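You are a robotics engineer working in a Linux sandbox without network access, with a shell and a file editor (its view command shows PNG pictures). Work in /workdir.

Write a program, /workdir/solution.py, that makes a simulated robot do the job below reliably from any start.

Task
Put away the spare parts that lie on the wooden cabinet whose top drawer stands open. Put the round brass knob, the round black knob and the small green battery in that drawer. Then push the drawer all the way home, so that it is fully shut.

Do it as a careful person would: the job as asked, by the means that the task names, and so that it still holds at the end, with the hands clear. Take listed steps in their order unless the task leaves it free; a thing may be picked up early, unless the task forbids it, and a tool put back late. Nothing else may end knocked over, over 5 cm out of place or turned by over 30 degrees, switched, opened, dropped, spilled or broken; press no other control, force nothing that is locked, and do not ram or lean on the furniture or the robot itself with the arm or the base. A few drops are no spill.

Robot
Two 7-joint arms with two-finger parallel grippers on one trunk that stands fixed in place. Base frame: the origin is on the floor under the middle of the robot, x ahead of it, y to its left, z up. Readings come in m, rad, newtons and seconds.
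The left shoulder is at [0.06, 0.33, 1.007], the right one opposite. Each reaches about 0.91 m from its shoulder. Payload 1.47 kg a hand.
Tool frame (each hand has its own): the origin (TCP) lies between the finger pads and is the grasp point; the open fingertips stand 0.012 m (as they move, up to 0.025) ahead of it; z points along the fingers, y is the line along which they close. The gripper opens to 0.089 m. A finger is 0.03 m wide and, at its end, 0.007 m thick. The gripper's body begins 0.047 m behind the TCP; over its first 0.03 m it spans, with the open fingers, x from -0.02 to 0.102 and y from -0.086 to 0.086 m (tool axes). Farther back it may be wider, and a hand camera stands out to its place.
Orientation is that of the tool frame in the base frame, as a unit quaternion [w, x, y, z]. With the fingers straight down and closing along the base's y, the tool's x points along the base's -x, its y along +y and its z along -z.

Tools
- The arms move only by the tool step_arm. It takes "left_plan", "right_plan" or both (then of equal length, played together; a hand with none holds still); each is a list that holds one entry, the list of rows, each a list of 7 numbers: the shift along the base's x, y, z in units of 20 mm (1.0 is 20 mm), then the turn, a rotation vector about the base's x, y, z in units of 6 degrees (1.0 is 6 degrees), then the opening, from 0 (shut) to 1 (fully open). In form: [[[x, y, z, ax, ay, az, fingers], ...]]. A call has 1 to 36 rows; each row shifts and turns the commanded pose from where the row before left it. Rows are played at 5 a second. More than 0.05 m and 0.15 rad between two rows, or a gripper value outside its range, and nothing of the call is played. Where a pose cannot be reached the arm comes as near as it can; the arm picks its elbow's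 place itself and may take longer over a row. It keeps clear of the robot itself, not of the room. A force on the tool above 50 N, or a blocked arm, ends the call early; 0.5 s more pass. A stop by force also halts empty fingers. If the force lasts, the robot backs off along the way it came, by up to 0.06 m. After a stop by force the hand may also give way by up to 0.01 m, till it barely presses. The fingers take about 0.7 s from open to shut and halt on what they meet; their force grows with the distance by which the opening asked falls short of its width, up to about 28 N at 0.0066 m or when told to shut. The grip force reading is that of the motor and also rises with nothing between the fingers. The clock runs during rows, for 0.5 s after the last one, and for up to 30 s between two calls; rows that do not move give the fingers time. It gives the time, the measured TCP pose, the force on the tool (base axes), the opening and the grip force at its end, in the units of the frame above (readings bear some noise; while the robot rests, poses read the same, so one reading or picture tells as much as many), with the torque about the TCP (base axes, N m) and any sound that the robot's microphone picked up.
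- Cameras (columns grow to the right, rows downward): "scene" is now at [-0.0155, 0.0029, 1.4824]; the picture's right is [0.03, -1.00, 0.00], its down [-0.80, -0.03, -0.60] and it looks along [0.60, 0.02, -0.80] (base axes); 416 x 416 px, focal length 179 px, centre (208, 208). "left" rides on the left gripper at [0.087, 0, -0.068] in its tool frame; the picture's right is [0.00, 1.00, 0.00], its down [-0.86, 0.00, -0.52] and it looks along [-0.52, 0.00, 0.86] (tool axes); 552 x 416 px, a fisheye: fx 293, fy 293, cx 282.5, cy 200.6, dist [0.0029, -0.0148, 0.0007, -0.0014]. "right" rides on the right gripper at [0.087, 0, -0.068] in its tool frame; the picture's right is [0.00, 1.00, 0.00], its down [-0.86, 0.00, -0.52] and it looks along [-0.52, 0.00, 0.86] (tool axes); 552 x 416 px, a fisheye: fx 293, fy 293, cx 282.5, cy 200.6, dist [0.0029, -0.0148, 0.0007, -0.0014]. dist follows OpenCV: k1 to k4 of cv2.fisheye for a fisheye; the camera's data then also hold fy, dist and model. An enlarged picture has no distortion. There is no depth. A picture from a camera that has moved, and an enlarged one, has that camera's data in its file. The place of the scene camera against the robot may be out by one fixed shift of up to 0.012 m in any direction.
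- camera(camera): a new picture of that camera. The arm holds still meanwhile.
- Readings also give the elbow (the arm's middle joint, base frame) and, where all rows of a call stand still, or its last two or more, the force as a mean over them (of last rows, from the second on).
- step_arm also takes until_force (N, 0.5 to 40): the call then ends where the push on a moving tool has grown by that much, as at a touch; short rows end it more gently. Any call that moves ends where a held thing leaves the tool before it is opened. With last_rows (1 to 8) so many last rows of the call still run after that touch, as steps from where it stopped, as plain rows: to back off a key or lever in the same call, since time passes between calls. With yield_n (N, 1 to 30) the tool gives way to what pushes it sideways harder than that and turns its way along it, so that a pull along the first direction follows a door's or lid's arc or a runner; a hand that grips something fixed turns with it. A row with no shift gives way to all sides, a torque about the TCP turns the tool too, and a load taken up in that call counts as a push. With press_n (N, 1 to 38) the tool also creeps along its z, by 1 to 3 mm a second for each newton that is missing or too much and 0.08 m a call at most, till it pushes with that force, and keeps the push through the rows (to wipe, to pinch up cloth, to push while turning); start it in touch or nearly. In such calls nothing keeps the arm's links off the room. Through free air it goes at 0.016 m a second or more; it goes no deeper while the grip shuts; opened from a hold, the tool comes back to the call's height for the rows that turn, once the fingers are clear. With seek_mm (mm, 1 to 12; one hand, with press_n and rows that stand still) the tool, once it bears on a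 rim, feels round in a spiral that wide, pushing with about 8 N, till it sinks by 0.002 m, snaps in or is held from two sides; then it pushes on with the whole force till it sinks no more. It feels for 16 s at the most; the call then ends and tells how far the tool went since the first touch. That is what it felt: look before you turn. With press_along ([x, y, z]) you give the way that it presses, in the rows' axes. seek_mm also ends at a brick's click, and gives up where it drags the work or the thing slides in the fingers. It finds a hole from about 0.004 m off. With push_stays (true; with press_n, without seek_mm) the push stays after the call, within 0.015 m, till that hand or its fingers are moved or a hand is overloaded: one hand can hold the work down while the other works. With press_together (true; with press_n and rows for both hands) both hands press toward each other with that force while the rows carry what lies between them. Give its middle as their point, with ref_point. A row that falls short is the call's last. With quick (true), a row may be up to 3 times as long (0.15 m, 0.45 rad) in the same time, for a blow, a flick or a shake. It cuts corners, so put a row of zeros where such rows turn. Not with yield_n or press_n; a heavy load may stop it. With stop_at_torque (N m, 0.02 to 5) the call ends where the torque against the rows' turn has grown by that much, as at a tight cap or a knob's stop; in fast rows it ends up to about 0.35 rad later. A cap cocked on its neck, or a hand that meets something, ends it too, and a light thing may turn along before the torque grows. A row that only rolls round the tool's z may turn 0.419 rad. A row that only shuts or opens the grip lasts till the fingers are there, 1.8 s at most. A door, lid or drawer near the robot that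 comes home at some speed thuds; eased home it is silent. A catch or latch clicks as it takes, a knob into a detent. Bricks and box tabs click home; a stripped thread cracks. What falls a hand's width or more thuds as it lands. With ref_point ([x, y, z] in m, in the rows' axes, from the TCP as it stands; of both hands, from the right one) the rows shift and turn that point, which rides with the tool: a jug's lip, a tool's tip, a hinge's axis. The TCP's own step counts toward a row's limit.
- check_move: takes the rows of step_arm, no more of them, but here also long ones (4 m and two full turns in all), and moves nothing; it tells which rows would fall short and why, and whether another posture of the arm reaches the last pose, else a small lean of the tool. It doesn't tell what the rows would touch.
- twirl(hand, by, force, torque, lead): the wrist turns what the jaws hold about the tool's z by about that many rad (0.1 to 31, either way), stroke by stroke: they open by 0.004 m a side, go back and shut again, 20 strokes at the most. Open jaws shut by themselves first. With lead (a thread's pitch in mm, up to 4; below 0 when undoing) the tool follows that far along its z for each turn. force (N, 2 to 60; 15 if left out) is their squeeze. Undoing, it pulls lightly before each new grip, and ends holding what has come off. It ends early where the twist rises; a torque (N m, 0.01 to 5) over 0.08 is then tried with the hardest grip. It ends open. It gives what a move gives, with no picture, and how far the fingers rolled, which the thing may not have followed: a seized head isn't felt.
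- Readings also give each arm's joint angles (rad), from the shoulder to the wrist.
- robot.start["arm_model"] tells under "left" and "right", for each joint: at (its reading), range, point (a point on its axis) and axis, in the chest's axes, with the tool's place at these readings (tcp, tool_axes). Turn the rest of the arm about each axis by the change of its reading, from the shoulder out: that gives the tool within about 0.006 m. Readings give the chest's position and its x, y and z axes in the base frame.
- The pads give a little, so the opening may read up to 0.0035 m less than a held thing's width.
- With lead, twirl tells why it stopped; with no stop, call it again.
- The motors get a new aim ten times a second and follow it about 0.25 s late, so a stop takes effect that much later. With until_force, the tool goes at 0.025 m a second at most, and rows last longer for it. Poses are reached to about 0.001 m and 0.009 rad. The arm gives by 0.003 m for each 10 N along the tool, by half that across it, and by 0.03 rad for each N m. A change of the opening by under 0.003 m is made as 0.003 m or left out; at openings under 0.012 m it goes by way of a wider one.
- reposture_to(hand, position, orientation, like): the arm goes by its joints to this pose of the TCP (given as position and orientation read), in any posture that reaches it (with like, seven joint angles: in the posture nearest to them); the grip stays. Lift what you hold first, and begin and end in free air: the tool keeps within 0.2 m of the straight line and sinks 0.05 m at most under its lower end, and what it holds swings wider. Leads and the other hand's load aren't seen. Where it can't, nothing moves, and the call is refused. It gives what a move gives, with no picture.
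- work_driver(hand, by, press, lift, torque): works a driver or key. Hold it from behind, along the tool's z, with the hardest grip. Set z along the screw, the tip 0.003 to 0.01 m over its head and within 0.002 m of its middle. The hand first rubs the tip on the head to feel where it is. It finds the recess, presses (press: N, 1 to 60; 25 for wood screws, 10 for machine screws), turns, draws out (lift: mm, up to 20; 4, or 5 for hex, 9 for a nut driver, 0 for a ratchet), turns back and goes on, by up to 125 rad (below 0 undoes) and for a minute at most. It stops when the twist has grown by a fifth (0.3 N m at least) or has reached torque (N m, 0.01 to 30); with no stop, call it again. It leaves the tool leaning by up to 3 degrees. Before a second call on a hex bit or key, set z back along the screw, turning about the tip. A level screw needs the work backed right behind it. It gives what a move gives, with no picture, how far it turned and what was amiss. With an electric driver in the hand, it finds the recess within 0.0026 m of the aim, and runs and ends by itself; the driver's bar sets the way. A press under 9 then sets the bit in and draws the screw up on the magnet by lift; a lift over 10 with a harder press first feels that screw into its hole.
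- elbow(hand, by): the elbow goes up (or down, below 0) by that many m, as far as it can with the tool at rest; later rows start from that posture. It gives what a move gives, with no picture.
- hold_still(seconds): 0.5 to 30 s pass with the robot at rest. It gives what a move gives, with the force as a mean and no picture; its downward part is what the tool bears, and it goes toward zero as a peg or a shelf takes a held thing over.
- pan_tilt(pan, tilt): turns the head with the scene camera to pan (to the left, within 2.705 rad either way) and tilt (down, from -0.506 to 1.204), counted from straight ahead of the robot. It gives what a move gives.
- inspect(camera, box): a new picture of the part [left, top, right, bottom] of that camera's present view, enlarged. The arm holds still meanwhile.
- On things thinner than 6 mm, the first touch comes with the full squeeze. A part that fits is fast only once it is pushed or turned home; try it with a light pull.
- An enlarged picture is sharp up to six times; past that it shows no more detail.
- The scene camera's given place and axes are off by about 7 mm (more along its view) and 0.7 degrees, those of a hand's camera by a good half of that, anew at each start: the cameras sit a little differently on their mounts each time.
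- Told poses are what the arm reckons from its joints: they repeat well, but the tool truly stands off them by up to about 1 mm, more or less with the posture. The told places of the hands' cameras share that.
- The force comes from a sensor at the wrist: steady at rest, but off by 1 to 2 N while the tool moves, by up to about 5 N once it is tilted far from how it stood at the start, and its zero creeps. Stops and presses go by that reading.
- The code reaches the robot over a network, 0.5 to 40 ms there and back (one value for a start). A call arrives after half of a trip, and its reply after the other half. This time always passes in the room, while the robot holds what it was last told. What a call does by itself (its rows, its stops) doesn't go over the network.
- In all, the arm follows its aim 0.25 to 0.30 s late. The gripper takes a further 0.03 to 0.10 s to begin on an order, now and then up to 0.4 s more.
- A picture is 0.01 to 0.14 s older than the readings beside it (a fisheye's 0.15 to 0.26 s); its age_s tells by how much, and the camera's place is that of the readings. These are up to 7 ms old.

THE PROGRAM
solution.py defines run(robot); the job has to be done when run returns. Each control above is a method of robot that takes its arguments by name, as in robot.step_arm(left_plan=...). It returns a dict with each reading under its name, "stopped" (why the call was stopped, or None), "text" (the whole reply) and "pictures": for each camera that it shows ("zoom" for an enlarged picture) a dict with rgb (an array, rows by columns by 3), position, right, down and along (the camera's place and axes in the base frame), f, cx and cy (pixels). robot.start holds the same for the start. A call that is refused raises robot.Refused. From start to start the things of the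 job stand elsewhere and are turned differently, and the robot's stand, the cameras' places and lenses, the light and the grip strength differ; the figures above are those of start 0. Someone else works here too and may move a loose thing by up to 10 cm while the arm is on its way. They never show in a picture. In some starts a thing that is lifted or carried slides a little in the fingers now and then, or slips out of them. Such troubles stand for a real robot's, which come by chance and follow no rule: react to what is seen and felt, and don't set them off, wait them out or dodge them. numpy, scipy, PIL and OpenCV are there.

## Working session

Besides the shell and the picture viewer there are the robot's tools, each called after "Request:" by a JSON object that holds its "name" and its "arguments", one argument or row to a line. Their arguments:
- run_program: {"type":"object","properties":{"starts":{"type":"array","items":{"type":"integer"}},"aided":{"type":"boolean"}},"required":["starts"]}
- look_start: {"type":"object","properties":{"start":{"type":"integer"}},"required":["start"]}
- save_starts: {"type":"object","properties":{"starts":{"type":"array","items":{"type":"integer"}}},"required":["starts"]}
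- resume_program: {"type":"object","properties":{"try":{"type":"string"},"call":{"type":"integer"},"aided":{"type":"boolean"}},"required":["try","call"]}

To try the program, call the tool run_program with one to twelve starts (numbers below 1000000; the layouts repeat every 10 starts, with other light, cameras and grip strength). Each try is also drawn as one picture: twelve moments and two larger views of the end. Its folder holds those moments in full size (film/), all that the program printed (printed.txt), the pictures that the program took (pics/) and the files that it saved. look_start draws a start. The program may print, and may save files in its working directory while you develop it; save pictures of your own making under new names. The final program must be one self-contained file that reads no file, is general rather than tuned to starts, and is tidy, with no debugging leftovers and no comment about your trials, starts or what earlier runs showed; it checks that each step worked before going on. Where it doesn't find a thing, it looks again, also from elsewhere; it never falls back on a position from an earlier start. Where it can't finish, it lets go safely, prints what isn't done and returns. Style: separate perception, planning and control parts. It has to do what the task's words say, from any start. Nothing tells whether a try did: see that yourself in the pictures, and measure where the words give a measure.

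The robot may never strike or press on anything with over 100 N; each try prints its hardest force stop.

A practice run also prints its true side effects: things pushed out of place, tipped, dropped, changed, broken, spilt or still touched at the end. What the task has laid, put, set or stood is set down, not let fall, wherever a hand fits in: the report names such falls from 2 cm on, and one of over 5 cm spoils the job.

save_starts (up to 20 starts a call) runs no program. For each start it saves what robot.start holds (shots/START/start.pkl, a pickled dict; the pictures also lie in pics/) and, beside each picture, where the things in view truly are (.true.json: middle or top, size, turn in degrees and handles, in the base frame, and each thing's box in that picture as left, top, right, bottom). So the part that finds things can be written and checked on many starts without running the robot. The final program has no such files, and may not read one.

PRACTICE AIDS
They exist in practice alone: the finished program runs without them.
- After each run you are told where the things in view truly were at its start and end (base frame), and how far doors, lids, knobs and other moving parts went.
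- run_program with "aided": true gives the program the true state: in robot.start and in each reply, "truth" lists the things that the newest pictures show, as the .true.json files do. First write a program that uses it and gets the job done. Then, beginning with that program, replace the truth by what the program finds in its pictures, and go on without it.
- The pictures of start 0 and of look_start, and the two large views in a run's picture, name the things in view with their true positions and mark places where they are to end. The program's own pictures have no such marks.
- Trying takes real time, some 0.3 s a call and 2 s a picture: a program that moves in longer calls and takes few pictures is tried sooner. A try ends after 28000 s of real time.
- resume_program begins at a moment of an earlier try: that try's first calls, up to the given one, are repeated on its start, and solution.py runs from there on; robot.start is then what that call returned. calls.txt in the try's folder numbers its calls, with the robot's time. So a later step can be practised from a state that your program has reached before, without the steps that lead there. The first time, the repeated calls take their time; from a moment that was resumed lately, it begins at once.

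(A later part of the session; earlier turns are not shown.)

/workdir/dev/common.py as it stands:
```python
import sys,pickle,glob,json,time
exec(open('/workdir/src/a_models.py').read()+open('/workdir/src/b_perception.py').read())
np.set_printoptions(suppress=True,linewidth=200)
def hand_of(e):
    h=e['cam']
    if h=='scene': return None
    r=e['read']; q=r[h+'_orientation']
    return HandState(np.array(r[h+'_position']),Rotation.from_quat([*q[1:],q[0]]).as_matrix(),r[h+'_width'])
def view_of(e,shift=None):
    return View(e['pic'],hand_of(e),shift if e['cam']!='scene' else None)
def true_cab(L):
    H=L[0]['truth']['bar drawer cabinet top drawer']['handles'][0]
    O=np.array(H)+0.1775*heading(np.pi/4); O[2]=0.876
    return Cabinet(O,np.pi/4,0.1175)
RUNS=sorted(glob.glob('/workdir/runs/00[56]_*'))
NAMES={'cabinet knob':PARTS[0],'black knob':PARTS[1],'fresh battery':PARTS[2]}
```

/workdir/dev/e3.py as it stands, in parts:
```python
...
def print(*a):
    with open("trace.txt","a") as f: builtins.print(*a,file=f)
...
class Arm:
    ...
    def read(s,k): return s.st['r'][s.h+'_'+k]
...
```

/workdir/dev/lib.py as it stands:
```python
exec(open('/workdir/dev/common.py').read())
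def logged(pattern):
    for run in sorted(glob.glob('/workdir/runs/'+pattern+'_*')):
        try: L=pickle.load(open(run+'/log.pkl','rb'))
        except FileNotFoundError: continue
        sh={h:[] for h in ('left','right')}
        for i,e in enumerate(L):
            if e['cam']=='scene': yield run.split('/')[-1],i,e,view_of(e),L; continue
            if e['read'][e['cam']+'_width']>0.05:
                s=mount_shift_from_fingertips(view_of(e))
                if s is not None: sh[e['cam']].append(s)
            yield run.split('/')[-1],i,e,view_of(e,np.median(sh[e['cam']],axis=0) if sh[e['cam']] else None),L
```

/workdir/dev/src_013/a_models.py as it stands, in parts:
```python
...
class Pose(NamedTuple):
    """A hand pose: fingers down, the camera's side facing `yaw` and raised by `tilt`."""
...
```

View /workdir/runs/014_start25865/film.png

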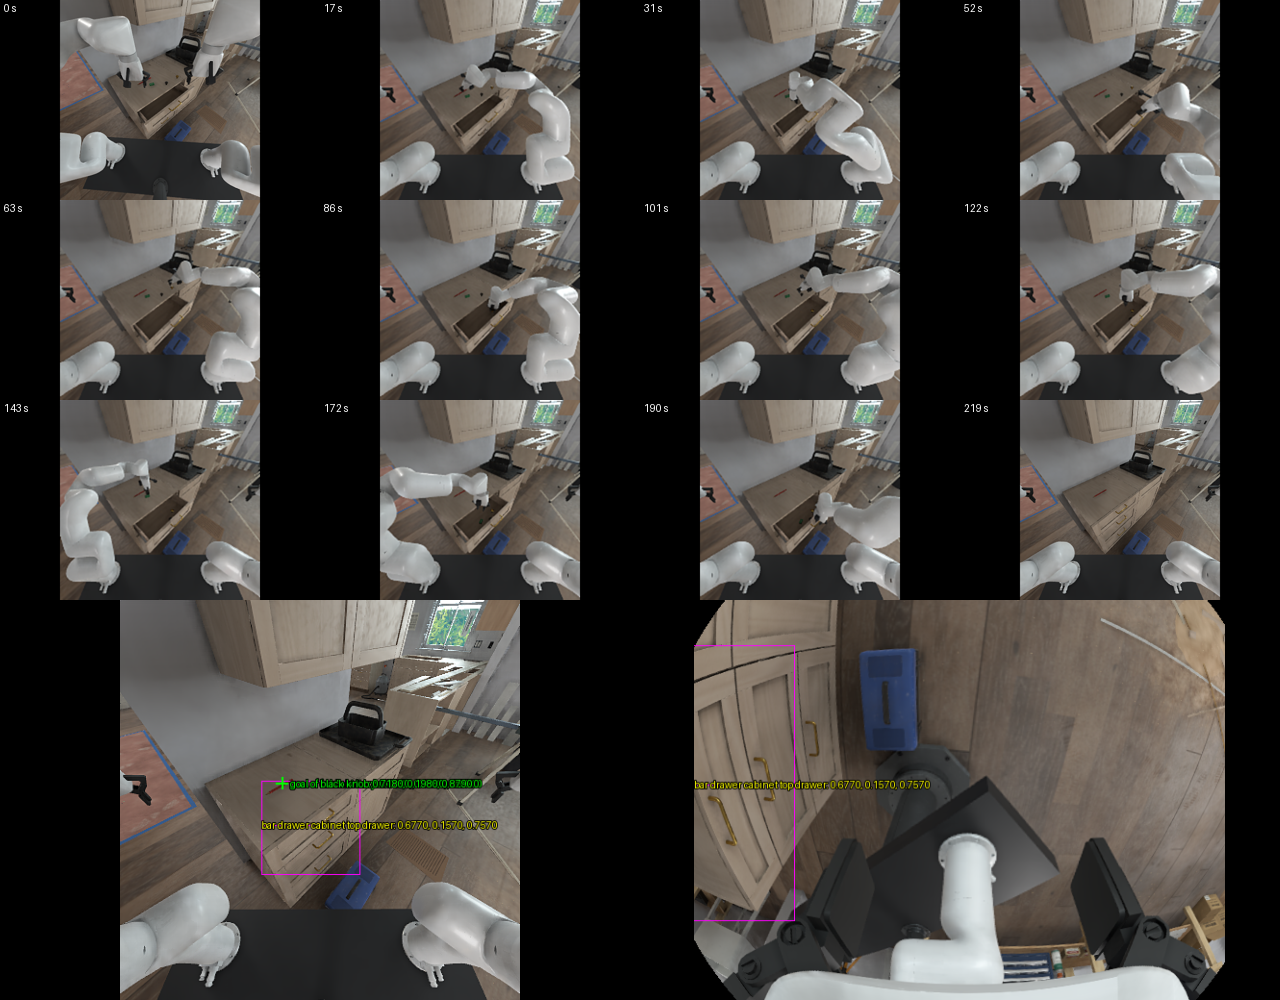

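```bash
cd /workdir; echo "slips by part, all runs of the present design:"; cat runs/007_*/printed.txt runs/009_*/printed.txt runs/012_*/printed.txt runs/013_*/printed.txt runs/014_*/printed.txt | grep slipped | sort | uniq -c
echo; for d in runs/007_* runs/009_* runs/012_*; do awk -v d=$d '/^> stow/{n=0; s=$0} /step_/{n++; if($0 ~ /left the tool/){print d, s, "move", n, "| prev w", pw, "|", substr($0,1,95)}; match($0,/ w [0-9.]+/); pw=substr($0,RSTART+3,RLENGTH-3)}' $d/trace.txt; done
echo; for r in 014_start20310 014_start22532 014_start25865 014_start26976 014_start28198 014_start29209 013_start9828 013_start10939; do echo "== $r"; python3 - <<E
import glob,json,os
calls=[l.split() for l in open('runs/$r/calls.txt')]
pics=[f for f in sorted(glob.glob('runs/$r/pics/*.json')) if not os.path.basename(f).startswith('000')]
k=0; seg=[]; last=None; t0=0
for c in calls:
    t=float(c[1])
    if c[3] in('camera','inspect'):
        p=json.load(open(pics[k])); n=os.path.basename(pics[k])[:-5]; k+=1
        if last and last[1]<1.035 and len(seg)>1: print('  ',last[0],f'z{last[1]:.2f}','->',n,f"z{p['position'][2]:.2f}",seg)
        last=(n,p['position'][2]); seg=[]
    elif c[3]=='step_arm': seg.append(round(t-t0,1))
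    t0=t
E
done
```

```text
slips by part, all runs of the present design:
      7 Setback with the black knob: it slipped out of the fingers.
      4 Setback with the brass knob: it slipped out of the fingers.

runs/009_start13 > stow black knob move 4 | prev w 0.0316 |    86.5 step_ l n4 g P([0.5056, -0.009, 0.877] y-20 t0) w 0.0 F [-0.2, 0.1, -0.1] q [0.1, 0.5, 
runs/009_start13 > stow brass knob move 1 | prev w 0.0316 |    107.4 step_ l n3 g P([0.8068, 0.1637, 0.9471] y-20 t20) w 0.0052 F [-0.5, -0.1, 0.8] q [0.0,
runs/009_start13 > stow brass knob move 2 | prev w 0.0312 |    120.5 step_ l n11 g P([0.8001, 0.1565, 0.9483] y-20 t24) w 0.0 F [-0.2, -0.3, 0.5] q [-0.0, 
runs/009_start2 > stow black knob move 5 | prev w 0.0312 |    184.0 step_ l n36 g4.0 P([0.4562, -0.0255, 0.858] y-20 t0) w 0.0 F [-0.3, -0.2, -0.1] q [0.2
runs/009_start4 > stow black knob move 4 | prev w 0.0316 |    125.4 step_ l n4 g P([0.4559, -0.0272, 0.8756] y-20 t0) w 0.0 F [0.0, -0.2, 0.1] q [0.2, 0.4
runs/009_start6 > stow brass knob move 3 | prev w 0.0317 |    77.4 step_ r n6 g P([0.4691, -0.0985, 0.9436] y-20 t-0) w 0.0 F [0.5, 0.1, -0.3] q [-0.0, 0.
runs/009_start6 > stow black knob move 5 | prev w 0.0317 |    116.8 step_ l n36 g4.0 P([0.4082, -0.0366, 0.7929] y-21 t-0) w 0.0 F [0.0, -0.2, 0.0] q [0.2
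runs/009_start9 > stow brass knob move 4 | prev w 0.0316 |    90.1 step_ r n4 g P([0.5625, -0.1991, 0.8782] y-20 t0) w 0.0 F [0.3, -0.1, 0.4] q [-0.2, 0.3
runs/012_start27 > stow black knob move 3 | prev w 0.0312 |    117.3 step_ l n7 g P([0.447, 0.0016, 0.9443] y-20 t-0) w 0.0 F [0.1, -0.1, 0.3] q [0.2, 0.2,
runs/012_start29 > stow black knob move 5 | prev w 0.0352 |    139.0 step_ l n36 g4.0 P([0.4366, -0.0757, 0.7892] y-20 t0) w 0.0 F [-0.3, 0.0, 0.2] q [0.1,
runs/012_start37 > stow black knob move 1 | prev w 0.0313 |    119.8 step_ l n3 g P([0.7142, 0.2843, 0.9442] y-0 t-0) w 0.0032 F [-0.3, 0.2, -0.1] q [-0.1,

== 014_start20310
   064_left z0.97 -> 079_left z1.12 [1.3, 1.1, 1.8, 1.8, 1.3, 6.7, 1.0, 2.1, 7.2, 1.8]
   098_left z0.97 -> 113_left z1.12 [1.8, 1.2, 1.9, 1.8, 1.3, 6.8, 1.0, 2.1, 7.0, 1.9]
   124_left z0.99 -> 134_right z1.09 [1.2, 1.2, 1.5, 2.7, 5.4]
   141_right z0.99 -> 153_right z1.12 [1.2, 1.3, 2.8, 1.8, 1.5, 3.2, 6.2, 2.4]
== 014_start22532
   050_right z0.97 -> 065_right z1.12 [1.2, 1.1, 2.0, 1.9, 1.3, 6.8, 0.9, 2.2, 6.9, 2.4]
   090_left z0.97 -> 105_left z1.12 [1.9, 1.1, 2.0, 1.9, 1.4, 6.5, 0.9, 2.2, 6.9, 1.8]
   116_left z0.97 -> 128_left z1.12 [1.2, 1.1, 2.7, 2.0, 1.5, 3.3, 6.2, 1.9]
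== 014_start25865
   050_right z0.99 -> 065_right z1.12 [1.2, 1.3, 2.3, 1.9, 1.7, 6.6, 1.0, 2.1, 7.0, 2.5]
   077_right z0.97 -> 088_right z1.12 [1.2, 2.0, 2.0, 2.0, 1.6, 3.8, 2.3]
   109_left z0.97 -> 124_left z1.12 [1.2, 1.3, 2.1, 1.9, 1.4, 6.6, 0.9, 2.2, 7.0, 1.7]
== 014_start26976
   057_right z0.97 -> 072_right z1.12 [1.8, 1.1, 2.0, 1.8, 1.3, 6.7, 0.9, 2.2, 7.0, 2.3]
   097_left z0.97 -> 105_left z1.09 [1.7, 1.2, 2.1, 1.2, 1.5]
   116_left z0.97 -> 124_left z1.09 [1.2, 1.2, 1.4, 1.1, 1.6]
   135_left z0.97 -> 150_left z1.12 [1.2, 1.2, 1.4, 1.7, 1.4, 6.8, 1.0, 2.2, 7.1, 1.8]
   161_left z0.97 -> 175_left z1.12 [1.8, 1.2, 2.9, 1.8, 1.4, 6.8, 1.0, 2.1, 7.2, 1.8]
== 014_start28198
   056_left z0.97 -> 071_left z1.11 [1.2, 1.1, 2.2, 1.9, 1.4, 6.4, 1.0, 2.1, 6.8, 2.4]
   083_left z1.00 -> 090_left z1.09 [1.7, 1.2, 0.7, 1.2]
   098_left z1.01 -> 104_left z1.09 [1.2, 1.2, 2.6]
   112_left z0.97 -> 127_left z1.12 [1.7, 1.2, 2.3, 2.0, 1.4, 6.6, 1.2, 2.2, 7.7, 1.6]
   138_left z1.03 -> 152_left z1.12 [1.2, 1.2, 2.9, 2.0, 1.5, 5.9, 0.9, 2.2, 6.3, 1.6]
== 014_start29209
   054_right z1.02 -> 061_left z1.08 [3.3, 4.5]
   080_left z0.97 -> 089_left z1.12 [1.2, 1.3, 1.8, 1.6, 1.2, 1.8]
   104_right z0.99 -> 119_right z1.12 [1.2, 1.2, 2.3, 2.1, 2.1, 6.7, 0.9, 3.0, 6.9, 2.2]
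   133_left z0.97 -> 147_left z1.12 [1.8, 1.1, 2.9, 2.0, 1.3, 6.7, 1.0, 2.1, 7.0, 1.7]
== 013_start9828
   057_left z0.97 -> 072_left z1.11 [1.2, 1.2, 1.9, 2.0, 1.3, 6.7, 1.0, 2.1, 7.2, 1.5]
   084_left z1.00 -> 096_left z1.12 [1.2, 1.3, 2.4, 2.0, 1.3, 2.1, 5.1, 1.5]
   107_left z0.97 -> 122_left z1.12 [1.2, 1.3, 2.6, 1.9, 1.3, 6.8, 1.0, 2.1, 7.2, 1.5]
== 013_start10939
   054_right z0.97 -> 067_right z1.12 [1.8, 1.2, 1.7, 2.0, 1.3, 2.7, 5.7, 2.2]
   089_left z0.97 -> 104_left z1.11 [1.3, 1.1, 1.8, 2.0, 1.3, 6.8, 1.0, 2.2, 7.1, 1.9]
   115_left z0.97 -> 130_left z1.11 [1.8, 1.1, 2.8, 2.0, 1.3, 6.8, 0.9, 2.2, 7.2, 1.7]
```

```bash
cd /workdir; sed -n '/^> stow/,+14p' runs/012_start27/trace.txt | cut -c1-170 | head -48; cat > dev/t_creep.py <<'E'
exec(open('/workdir/dev/lib.py').read())
import re
TRUE={'brass knob':'cabinet knob','black knob':'black knob','green battery':'fresh battery'}
rx=re.compile(r'P\(\[([^]]*)\] y(-?\d+) t(-?\d+)\) w ([0-9.]+)')
def parse(l):
    m=rx.search(l); return Pose(np.array(eval(m[1])),np.radians(float(m[2])),np.radians(float(m[3]))),float(m[4])
for run in sorted(glob.glob('/workdir/runs/007_*')+glob.glob('/workdir/runs/009_*')+glob.glob('/workdir/runs/012_*')):
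    L=pickle.load(open(run+'/log.pkl','rb')); T=open(run+'/trace.txt').read().split('\n')
    picks=[i for i,e in enumerate(L) if e['tag'].startswith('pick_up')]
    for n,l in enumerate(T):
        if not l.startswith('> stow'): continue
        name=l[7:].strip(); g,w=parse([x for x in T[:n] if 'step_' in x][-1])
        steps=[]
        for x in T[n+1:]:
            if x.startswith('> '): break
            if 'step_' in x: steps.append(x)
        hand=lambda e:np.array(e['read'][e['cam']+'_position'])
        cands=[i for i,e in enumerate(L) if e['cam']!='scene' and np.linalg.norm(hand(e)-g.position)<0.003]
        if not cands: continue
        i=cands[-1]; t0=L[i]['truth'].get(TRUE[name])
        a=(np.array(t0['centre'])-g.position)@g.axes*1000
        slip=any('left the tool' in x and parse(x)[1]<0.006 for x in steps)
        out=f"{run.split('/')[-1]:12}{name:14} tilt{np.degrees(g.tilt):3.0f} w{w*1000:5.1f} at grip xyz {a.round(1)}"
        if slip: print(out,'SLIP'); continue
        low=min((parse(x)[0] for x in steps),key=lambda p:p.position[2])
        t1=next((e['truth'].get(TRUE[name]) for e in L[i+1:] if e['tag'].startswith('take_stock')),None)
        if t1: print(out,' change by set-down',((np.array(t1['centre'])-low.position)@low.axes*1000-a).round(1))
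E
python3 dev/t_creep.py
```

```text
> stow brass knob
   73.1 step_ l n3 g P([0.6834, 0.0111, 0.9435] y-30 t5) w 0.0316 F [0.0, 0.2, -0.7] q [0.2, 0.9, 0.5, 0.9, -0.4, 1.4, 0.1]  
   74.5 step_ l n4 g P([0.6308, -0.0201, 0.9487] y-21 t0) w 0.0316 F [0.3, 0.1, -0.2] q [0.3, 0.8, 0.5, 1.0, -0.3, 1.4, 0.3]  
   76.4 step_ l n7 g P([0.5402, -0.1102, 0.9473] y-21 t-0) w 0.0316 F [0.3, -0.2, -0.7] q [0.4, 0.7, 0.5, 1.1, -0.3, 1.4, 0.5]  
   77.7 step_ l n4 g P([0.5405, -0.1097, 0.8772] y-20 t-0) w 0.0316 F [0.2, -0.1, 0.1] q [0.4, 0.8, 0.5, 1.3, -0.4, 1.2, 0.6]  
   84.5 step_ l n36 g4.0 P([0.5407, -0.1107, 0.7622] y-20 t-0) w 0.0316 F [0.0, 0.4, 0.4] q [0.4, 0.9, 0.4, 1.3, -0.4, 1.0, 0.6] stopped in row 31 (left hand): the force 
   85.4 step_ l n1 g P([0.5405, -0.1096, 0.7618] y-20 t-0) w 0.042 F [0.2, 0.0, 0.2] q [0.4, 0.9, 0.4, 1.3, -0.4, 1.0, 0.6]  
   87.6 step_ l n8 g4.0 P([0.5399, -0.1092, 0.7975] y-20 t0) w 0.042 F [0.0, 0.2, 0.1] q [0.4, 0.9, 0.5, 1.4, -0.4, 1.0, 0.6]  
   94.5 step_ l n32 g6.0 P([0.5399, -0.1093, 0.9577] y-20 t-0) w 0.0392 F [0.3, -0.1, -0.3] q [0.5, 0.7, 0.5, 1.1, -0.3, 1.4, 0.5]  
> take_stock
   96.3 step_ l n6 g P([0.441, -0.0215, 1.014] y-43 t30) w 0.0888 F [0.3, 0.1, -0.2] q [0.2, -0.2, 0.5, 2.3, 0.2, 0.5, -0.2]  
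   picture 11 left cabin[0.54, -0.11, 0.748] fresh[0.712, 0.484, 0.884] black[0.716, 0.285, 0.892]
  = mount_shift_from_fingertips -> None
  = find brass knob -> S(st0 [0.5404, -0.109, 0.7328] yaw0 q0.88)
> look_for black knob [0.7266, 0.2843, 0.876]
> stow black knob
   112.1 step_ l n3 g P([0.7153, 0.2845, 0.9441] y-0 t0) w 0.0312 F [0.3, 0.2, -0.7] q [-0.1, 0.7, 0.2, 1.1, -0.1, 1.3, 0.1]  
   115.6 step_ l n14 g P([0.5288, 0.0834, 0.9433] y-20 t0) w 0.0312 F [0.0, 0.2, -0.3] q [0.1, 0.2, 0.4, 1.8, -0.1, 1.1, 0.2]  
   117.3 step_ l n7 g P([0.447, 0.0016, 0.9443] y-20 t-0) w 0.0 F [0.1, -0.1, 0.3] q [0.2, 0.2, 0.5, 1.9, -0.1, 1.1, 0.4] stopped in row 7 (left hand): the held thing lef
> recover it slipped out of the fingers
   118.4 step_ l n3 g6.0 P([0.4471, 0.002, 0.957] y-20 t-0) w 0.0 F [0.2, 0.2, -0.1] q [0.2, 0.2, 0.5, 1.9, -0.1, 1.1, 0.4]  
> take_stock 0.5000
   120.2 step_ l n6 g P([0.4404, -0.0222, 1.0143] y-43 t30) w 0.0888 F [0.3, 0.2, 0.0] q [0.3, -0.2, 0.4, 2.3, 0.2, 0.5, -0.1]  
   picture 15 left cabin[0.54, -0.11, 0.748] fresh[0.712, 0.484, 0.884] black[0.471, 0.023, 0.748]
  = mount_shift_from_fingertips -> None
  = find brass knob -> S(st0 [0.54, -0.1085, 0.7328] yaw0 q0.91)
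  = find black knob -> S(st1 [0.4715, 0.0245, 0.7328] yaw0 q0.71)
> look_for green battery [0.7263, 0.4822, 0.876]
   125.7 step_ l n19 g P([0.6818, 0.4702, 0.9845] y12 t30) w 0.0888 F [0.1, -0.2, 0.3] q [-0.2, 0.2, -0.0, 1.9, 0.0, 0.5, -0.0]  
   picture 16 left cabin[0.54, -0.11, 0.748] fresh[0.712, 0.484, 0.884] black[0.471, 0.023, 0.748]
> stow green battery
   137.2 step_ l n3 g P([0.7111, 0.4828, 0.9434] y73 t-0) w 0.026 F [0.7, -0.2, -0.9] q [-0.1, 0.8, -0.2, 1.0, 0.1, 1.4, 1.0]  
   141.9 step_ l n21 g P([0.4464, 0.1656, 0.9459] y-20 t0) w 0.026 F [0.3, 0.0, -0.4] q [0.2, -0.1, 0.2, 2.3, 0.0, 1.0, 0.0]  
   143.9 step_ l n7 g P([0.3557, 0.0761, 0.945] y-20 t-0) w 0.026 F [0.3, 0.1, -0.4] q [0.4, -0.3, 0.3, 2.4, 0.1, 1.0, 0.3]  
   145.2 step_ l n4 g P([0.3566, 0.0755, 0.8768] y-20 t0) w 0.026 F [0.3, 0.1, -0.3] q [0.4, -0.1, 0.3, 2.5, 0.1, 0.8, 0.3]  
   152.0 step_ l n36 g4.0 P([0.3566, 0.0747, 0.7601] y-20 t-0) w 0.026 F [0.4, -0.1, 0.5] q [0.4, 0.2, 0.3, 2.5, -0.1, 0.4, 0.5] stopped in row 31 (left hand): the force 
   152.9 step_ l n1 g P([0.3566, 0.0759, 0.7603] y-20 t-0) w 0.042 F [0.4, -0.2, 0.2] q [0.4, 0.2, 0.3, 2.5, -0.1, 0.4, 0.5]  
   155.1 step_ l n8 g4.0 P([0.3566, 0.0753, 0.7958] y-20 t-0) w 0.042 F [0.1, -0.1, 0.0] q [0.4, 0.1, 0.3, 2.5, -0.0, 0.5, 0.4]  
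   162.2 step_ l n33 g6.0 P([0.357, 0.0752, 0.9579] y-20 t0) w 0.0388 F [0.6, -0.1, 0.0] q [0.4, -0.3, 0.3, 2.3, 0.1, 1.1, 0.3]  
> take_stock
   164.0 step_ l n6 g P([0.4404, -0.0214, 1.0132] y-43 t30) w 0.0888 F [0.3, 0.1, -0.3] q [0.4, -0.2, 0.3, 2.3, 0.1, 0.5, -0.1]  
   picture 19 left cabin[0.54, -0.11, 0.748] fresh[0.358, 0.075, 0.74] black[0.471, 0.023, 0.748]
  = mount_shift_from_fingertips -> None
  = find brass knob -> S(st0 [0.5402, -0.1088, 0.7328] yaw0 q0.90)
  = find black knob -> S(st1 [0.4719, 0.0241, 0.7328] yaw0 q0.72)
007_start0  green battery  tilt -1 w 25.9 at grip xyz [ 0.2  0.4 19.8]  change by set-down [-2.5  2.8 24.5]
007_start0  black knob     tilt  0 w 31.1 at grip xyz [ 0.9  1.  12.2]  change by set-down [-0.   0.5 -0.8]
007_start0  brass knob     tilt -0 w 31.1 at grip xyz [ 1.5 -0.6 11.8]  change by set-down [0.2 0.8 0.4]
007_start3  black knob     tilt -0 w 31.5 at grip xyz [ 4.9  0.8 12.7]  change by set-down [-0.5 -0.1 -0.1]
007_start3  brass knob     tilt 20 w 31.5 at grip xyz [-0.9 -0.2 15.5]  change by set-down [-6.1 -0.3  1.6]
007_start3  green battery  tilt  0 w 26.1 at grip xyz [ 1.8  0.4 18.9]  change by set-down [-1.6 -0.5 -0.1]
009_start1  black knob     tilt  0 w 31.7 at grip xyz [ 1.6  1.2 12.1]  change by set-down [-0.3 -0.7  0.2]
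009_start1  brass knob     tilt 15 w 31.7 at grip xyz [ 0.3 -1.2 15. ]  change by set-down [-5.3  1.5  1. ]
009_start1  green battery  tilt  0 w 25.9 at grip xyz [ 1.  -0.6 19.1]  change by set-down [0.  0.4 0. ]
009_start10 green battery  tilt -0 w 26.0 at grip xyz [-0.7 -0.3 20. ]  change by set-down [0.  1.5 0. ]
009_start10 black knob     tilt  0 w 31.3 at grip xyz [ 1.6 -0.3 11.2]  change by set-down [-0.3 -0.1 -0.1]
009_start10 brass knob     tilt -0 w 31.3 at grip xyz [ 1.3 -1.  11.5]  change by set-down [ 0.   0.4 -0.4]
009_start13 black knob     tilt  0 w 31.6 at grip xyz [-0.6 -0.1 13. ] SLIP
009_start13 brass knob     tilt 20 w 31.6 at grip xyz [-0.9 -1.5 16.1] SLIP
009_start13 brass knob     tilt 25 w 31.2 at grip xyz [-3.5 -1.8 16.5] SLIP
009_start13 brass knob     tilt 25 w 31.6 at grip xyz [-6.7  0.9 17.6]  change by set-down [-9.7 -1.5  4.1]
009_start13 green battery  tilt -0 w 26.0 at grip xyz [ 0.2  0.5 21.9]  change by set-down [-1.3 -1.5  3.5]
009_start2  brass knob     tilt  5 w 31.7 at grip xyz [-0.6 -0.2 13.6]  change by set-down [-0.9  1.   0.5]
009_start2  green battery  tilt -0 w 25.9 at grip xyz [-0.8  0.4 19.5]  change by set-down [0.6 0.4 2.2]
009_start2  black knob     tilt -0 w 31.2 at grip xyz [ 1.5 -0.2 10.8] SLIP
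009_start4  brass knob     tilt -0 w 31.3 at grip xyz [ 0.9  1.2 11.3]  change by set-down [ 0.1 -0.2 -0.2]
009_start4  black knob     tilt -0 w 31.6 at grip xyz [ 1.5  0.6 12.1] SLIP
009_start4  green battery  tilt  0 w 26.0 at grip xyz [ 1.7 -0.9 19.7]  change by set-down [-0.7  0.6 -0.3]
009_start5  brass knob     tilt 15 w 31.5 at grip xyz [ 0.7 -0.6 14.5]  change by set-down [-6.5 -1.2 14.3]
009_start5  black knob     tilt -0 w 31.1 at grip xyz [ 1.6  0.1 12.1]  change by set-down [-1.2 -1.9  2.3]
009_start5  green battery  tilt  0 w 25.9 at grip xyz [ 2.3 -0.4 20.5]  change by set-down [-0.3  0.2 -0.2]
009_start6  brass knob     tilt -0 w 31.7 at grip xyz [ 3.6 -0.8 12.1] SLIP
009_start6  black knob     tilt -0 w 31.7 at grip xyz [-0.9  0.6 12.6] SLIP
009_start6  green battery  tilt -0 w 48.1 at grip xyz [ 0.3 -0.6 18.6]  change by set-down [-1.5  0.2  0.1]
009_start7  brass knob     tilt  5 w 31.7 at grip xyz [-0.4  0.7 13.3]  change by set-down [-0.8 -0.4  0.6]
009_start7  black knob     tilt -0 w 31.4 at grip xyz [ 0.7  0.9 12.6]  change by set-down [-0.  -0.5 -0.1]
009_start7  green battery  tilt  0 w 26.1 at grip xyz [ 0.6  0.1 20.1]  change by set-down [0.8 0.6 0.2]
009_start8  green battery  tilt  0 w 26.0 at grip xyz [ 1.8  0.9 19.9]  change by set-down [-0.1 -1.7 -0.2]
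009_start8  brass knob     tilt 25 w 31.2 at grip xyz [-3.6 -0.2 16.1]  change by set-down [10.5  0.1  5.1]
009_start8  black knob     tilt -0 w 31.2 at grip xyz [ 1.8 -1.3 11.2]  change by set-down [-0.8  0.7 -0.2]
009_start9  brass knob     tilt -0 w 31.6 at grip xyz [-4.4  3.1 15.3] SLIP
009_start9  black knob     tilt  0 w 31.2 at grip xyz [ 0.3  0.2 12.3]  change by set-down [ 0.1 -0.8 -0.2]
009_start9  green battery  tilt  0 w 26.0 at grip xyz [-0.4 -0.3 20.9]  change by set-down [-0.6  0.1 -0.4]
012_start20 green battery  tilt  0 w 25.9 at grip xyz [ 1.5  1.9 20.9]  change by set-down [-0.6 -1.7 -0.2]
012_start20 black knob     tilt  0 w 31.1 at grip xyz [ 0.4  0.5 11.2]  change by set-down [-0.6 -0.2 -0.1]
012_start20 brass knob     tilt -0 w 31.1 at grip xyz [ 1.8 -0.  11.4]  change by set-down [-0.1  0.6  0. ]
012_start21 black knob     tilt -0 w 31.6 at grip xyz [ 0.3  0.7 12. ]  change by set-down [ 0.6 -0.9 -0.1]
012_start21 brass knob     tilt 15 w 31.6 at grip xyz [-0.4 -0.9 16.8]  change by set-down [-4.2  1.1  1.3]
012_start21 green battery  tilt -0 w 26.0 at grip xyz [ 2.3 -1.  19.9]  change by set-down [ 0.4  1.2 -0.4]
012_start22 brass knob     tilt  0 w 31.2 at grip xyz [ 0.8 -1.5 12.2]  change by set-down [0.5 1.3 0.1]
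012_start22 green battery  tilt -0 w 26.1 at grip xyz [ 0.4  0.3 21. ]  change by set-down [ 1.6 -0.2 -0.4]
012_start22 black knob     tilt  0 w 31.6 at grip xyz [ 2.7  1.9 12.2]  change by set-down [-0.3 -0.9  0.3]
012_start23 black knob     tilt -0 w 31.7 at grip xyz [ 2.3  0.4 11. ]  change by set-down [ 0.4 -0.7  0.1]
012_start23 brass knob     tilt 45 w 31.9 at grip xyz [-10.1  -0.5  14.4]  change by set-down [20.4  4.3  4.2]
012_start23 green battery  tilt -0 w 25.9 at grip xyz [ 2.9 -0.5 19.3]  change by set-down [ 0.5  0.6 -0.2]
012_start24 brass knob     tilt  0 w 31.6 at grip xyz [ 1.4 -1.2 12.5]  change by set-down [-0.9  0.2  0.3]
012_start24 black knob     tilt  0 w 31.6 at grip xyz [ 0.3  0.  12.6]  change by set-down [-0.7 -0.5 -0.3]
012_start24 green battery  tilt  0 w 25.9 at grip xyz [ 2.6 -1.2 20. ]  change by set-down [-1.8 -0.4 -0.3]
012_start25 black knob     tilt  0 w 31.6 at grip xyz [ 6.   0.3 15. ]  change by set-down [-0.  -0.3  0.1]
012_start25 brass knob     tilt 15 w 31.6 at grip xyz [-0.4  0.8 14.2]  change by set-down [-3.8 -0.7  1.2]
012_start25 green battery  tilt -0 w 26.1 at grip xyz [ 1.  -1.1 19.6]  change by set-down [ 0.6  0.6 -0.2]
012_start26 brass knob     tilt -0 w 31.2 at grip xyz [ 2.7 -1.1 11.5]  change by set-down [ 0.1  1.7 -0.4]
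012_start26 black knob     tilt -0 w 31.2 at grip xyz [ 0.5 -0.1 10.4]  change by set-down [ 0.7 -0.  -0.4]
012_start26 green battery  tilt -0 w 48.0 at grip xyz [ 0.1  0.5 16.8]  change by set-down [ 0.7 -0.7  0.1]
012_start27 brass knob     tilt  5 w 31.6 at grip xyz [ 0.1 -1.4 13.5]  change by set-down [-0.4  2.   0.3]
012_start27 black knob     tilt -0 w 31.2 at grip xyz [ 0.6  0.1 11.8] SLIP
012_start27 green battery  tilt -0 w 26.0 at grip xyz [ 1.4  0.6 20.6]  change by set-down [-0.2 -1.4 -0.5]
012_start28 green battery  tilt -0 w 25.9 at grip xyz [-0.2 -1.4 20.3]  change by set-down [ 0.9  1.6 -0.2]
012_start28 brass knob     tilt 20 w 31.7 at grip xyz [-1.9 -2.2 15.3]  change by set-down [-5.6  1.   1.7]
012_start28 black knob     tilt  0 w 31.3 at grip xyz [ 1.4 -0.8 11.9]  change by set-down [ 0.3  0.8 -0.4]
012_start29 brass knob     tilt  0 w 31.6 at grip xyz [ 1.5  0.5 11.9]  change by set-down [ 0.3  0.4 -0.1]
012_start29 black knob     tilt  0 w 35.2 at grip xyz [-0.   3.2 15. ] SLIP
012_start29 green battery  tilt -0 w 26.0 at grip xyz [ 1.9  0.1 20.2]  change by set-down [-0.3  0.3  2.8]
012_start36 brass knob     tilt -0 w 31.3 at grip xyz [ 3.5 -1.5 11.8]  change by set-down [-1.   1.  -0.2]
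012_start36 black knob     tilt  0 w 31.5 at grip xyz [ 1.6  2.1 11.2]  change by set-down [-0.2 -2.3 -0.1]
012_start36 green battery  tilt -0 w 48.1 at grip xyz [ 0.1  1.  17.9]  change by set-down [ 0.1 -1.4 -0.2]
012_start37 brass knob     tilt 10 w 31.5 at grip xyz [ 1.3 -1.  15.1]  change by set-down [-2.9  1.5  1. ]
012_start37 black knob     tilt -0 w 31.3 at grip xyz [ 2.3  1.9 12.3] SLIP
012_start37 black knob     tilt -0 w 31.3 at grip xyz [ 0.9 -0.3 11.2]  change by set-down [-0.   1.3  4.2]
012_start37 green battery  tilt -0 w 26.0 at grip xyz [ 0.4 -0.1 19.8]  change by set-down [-0.3  0.2  5.5]
```

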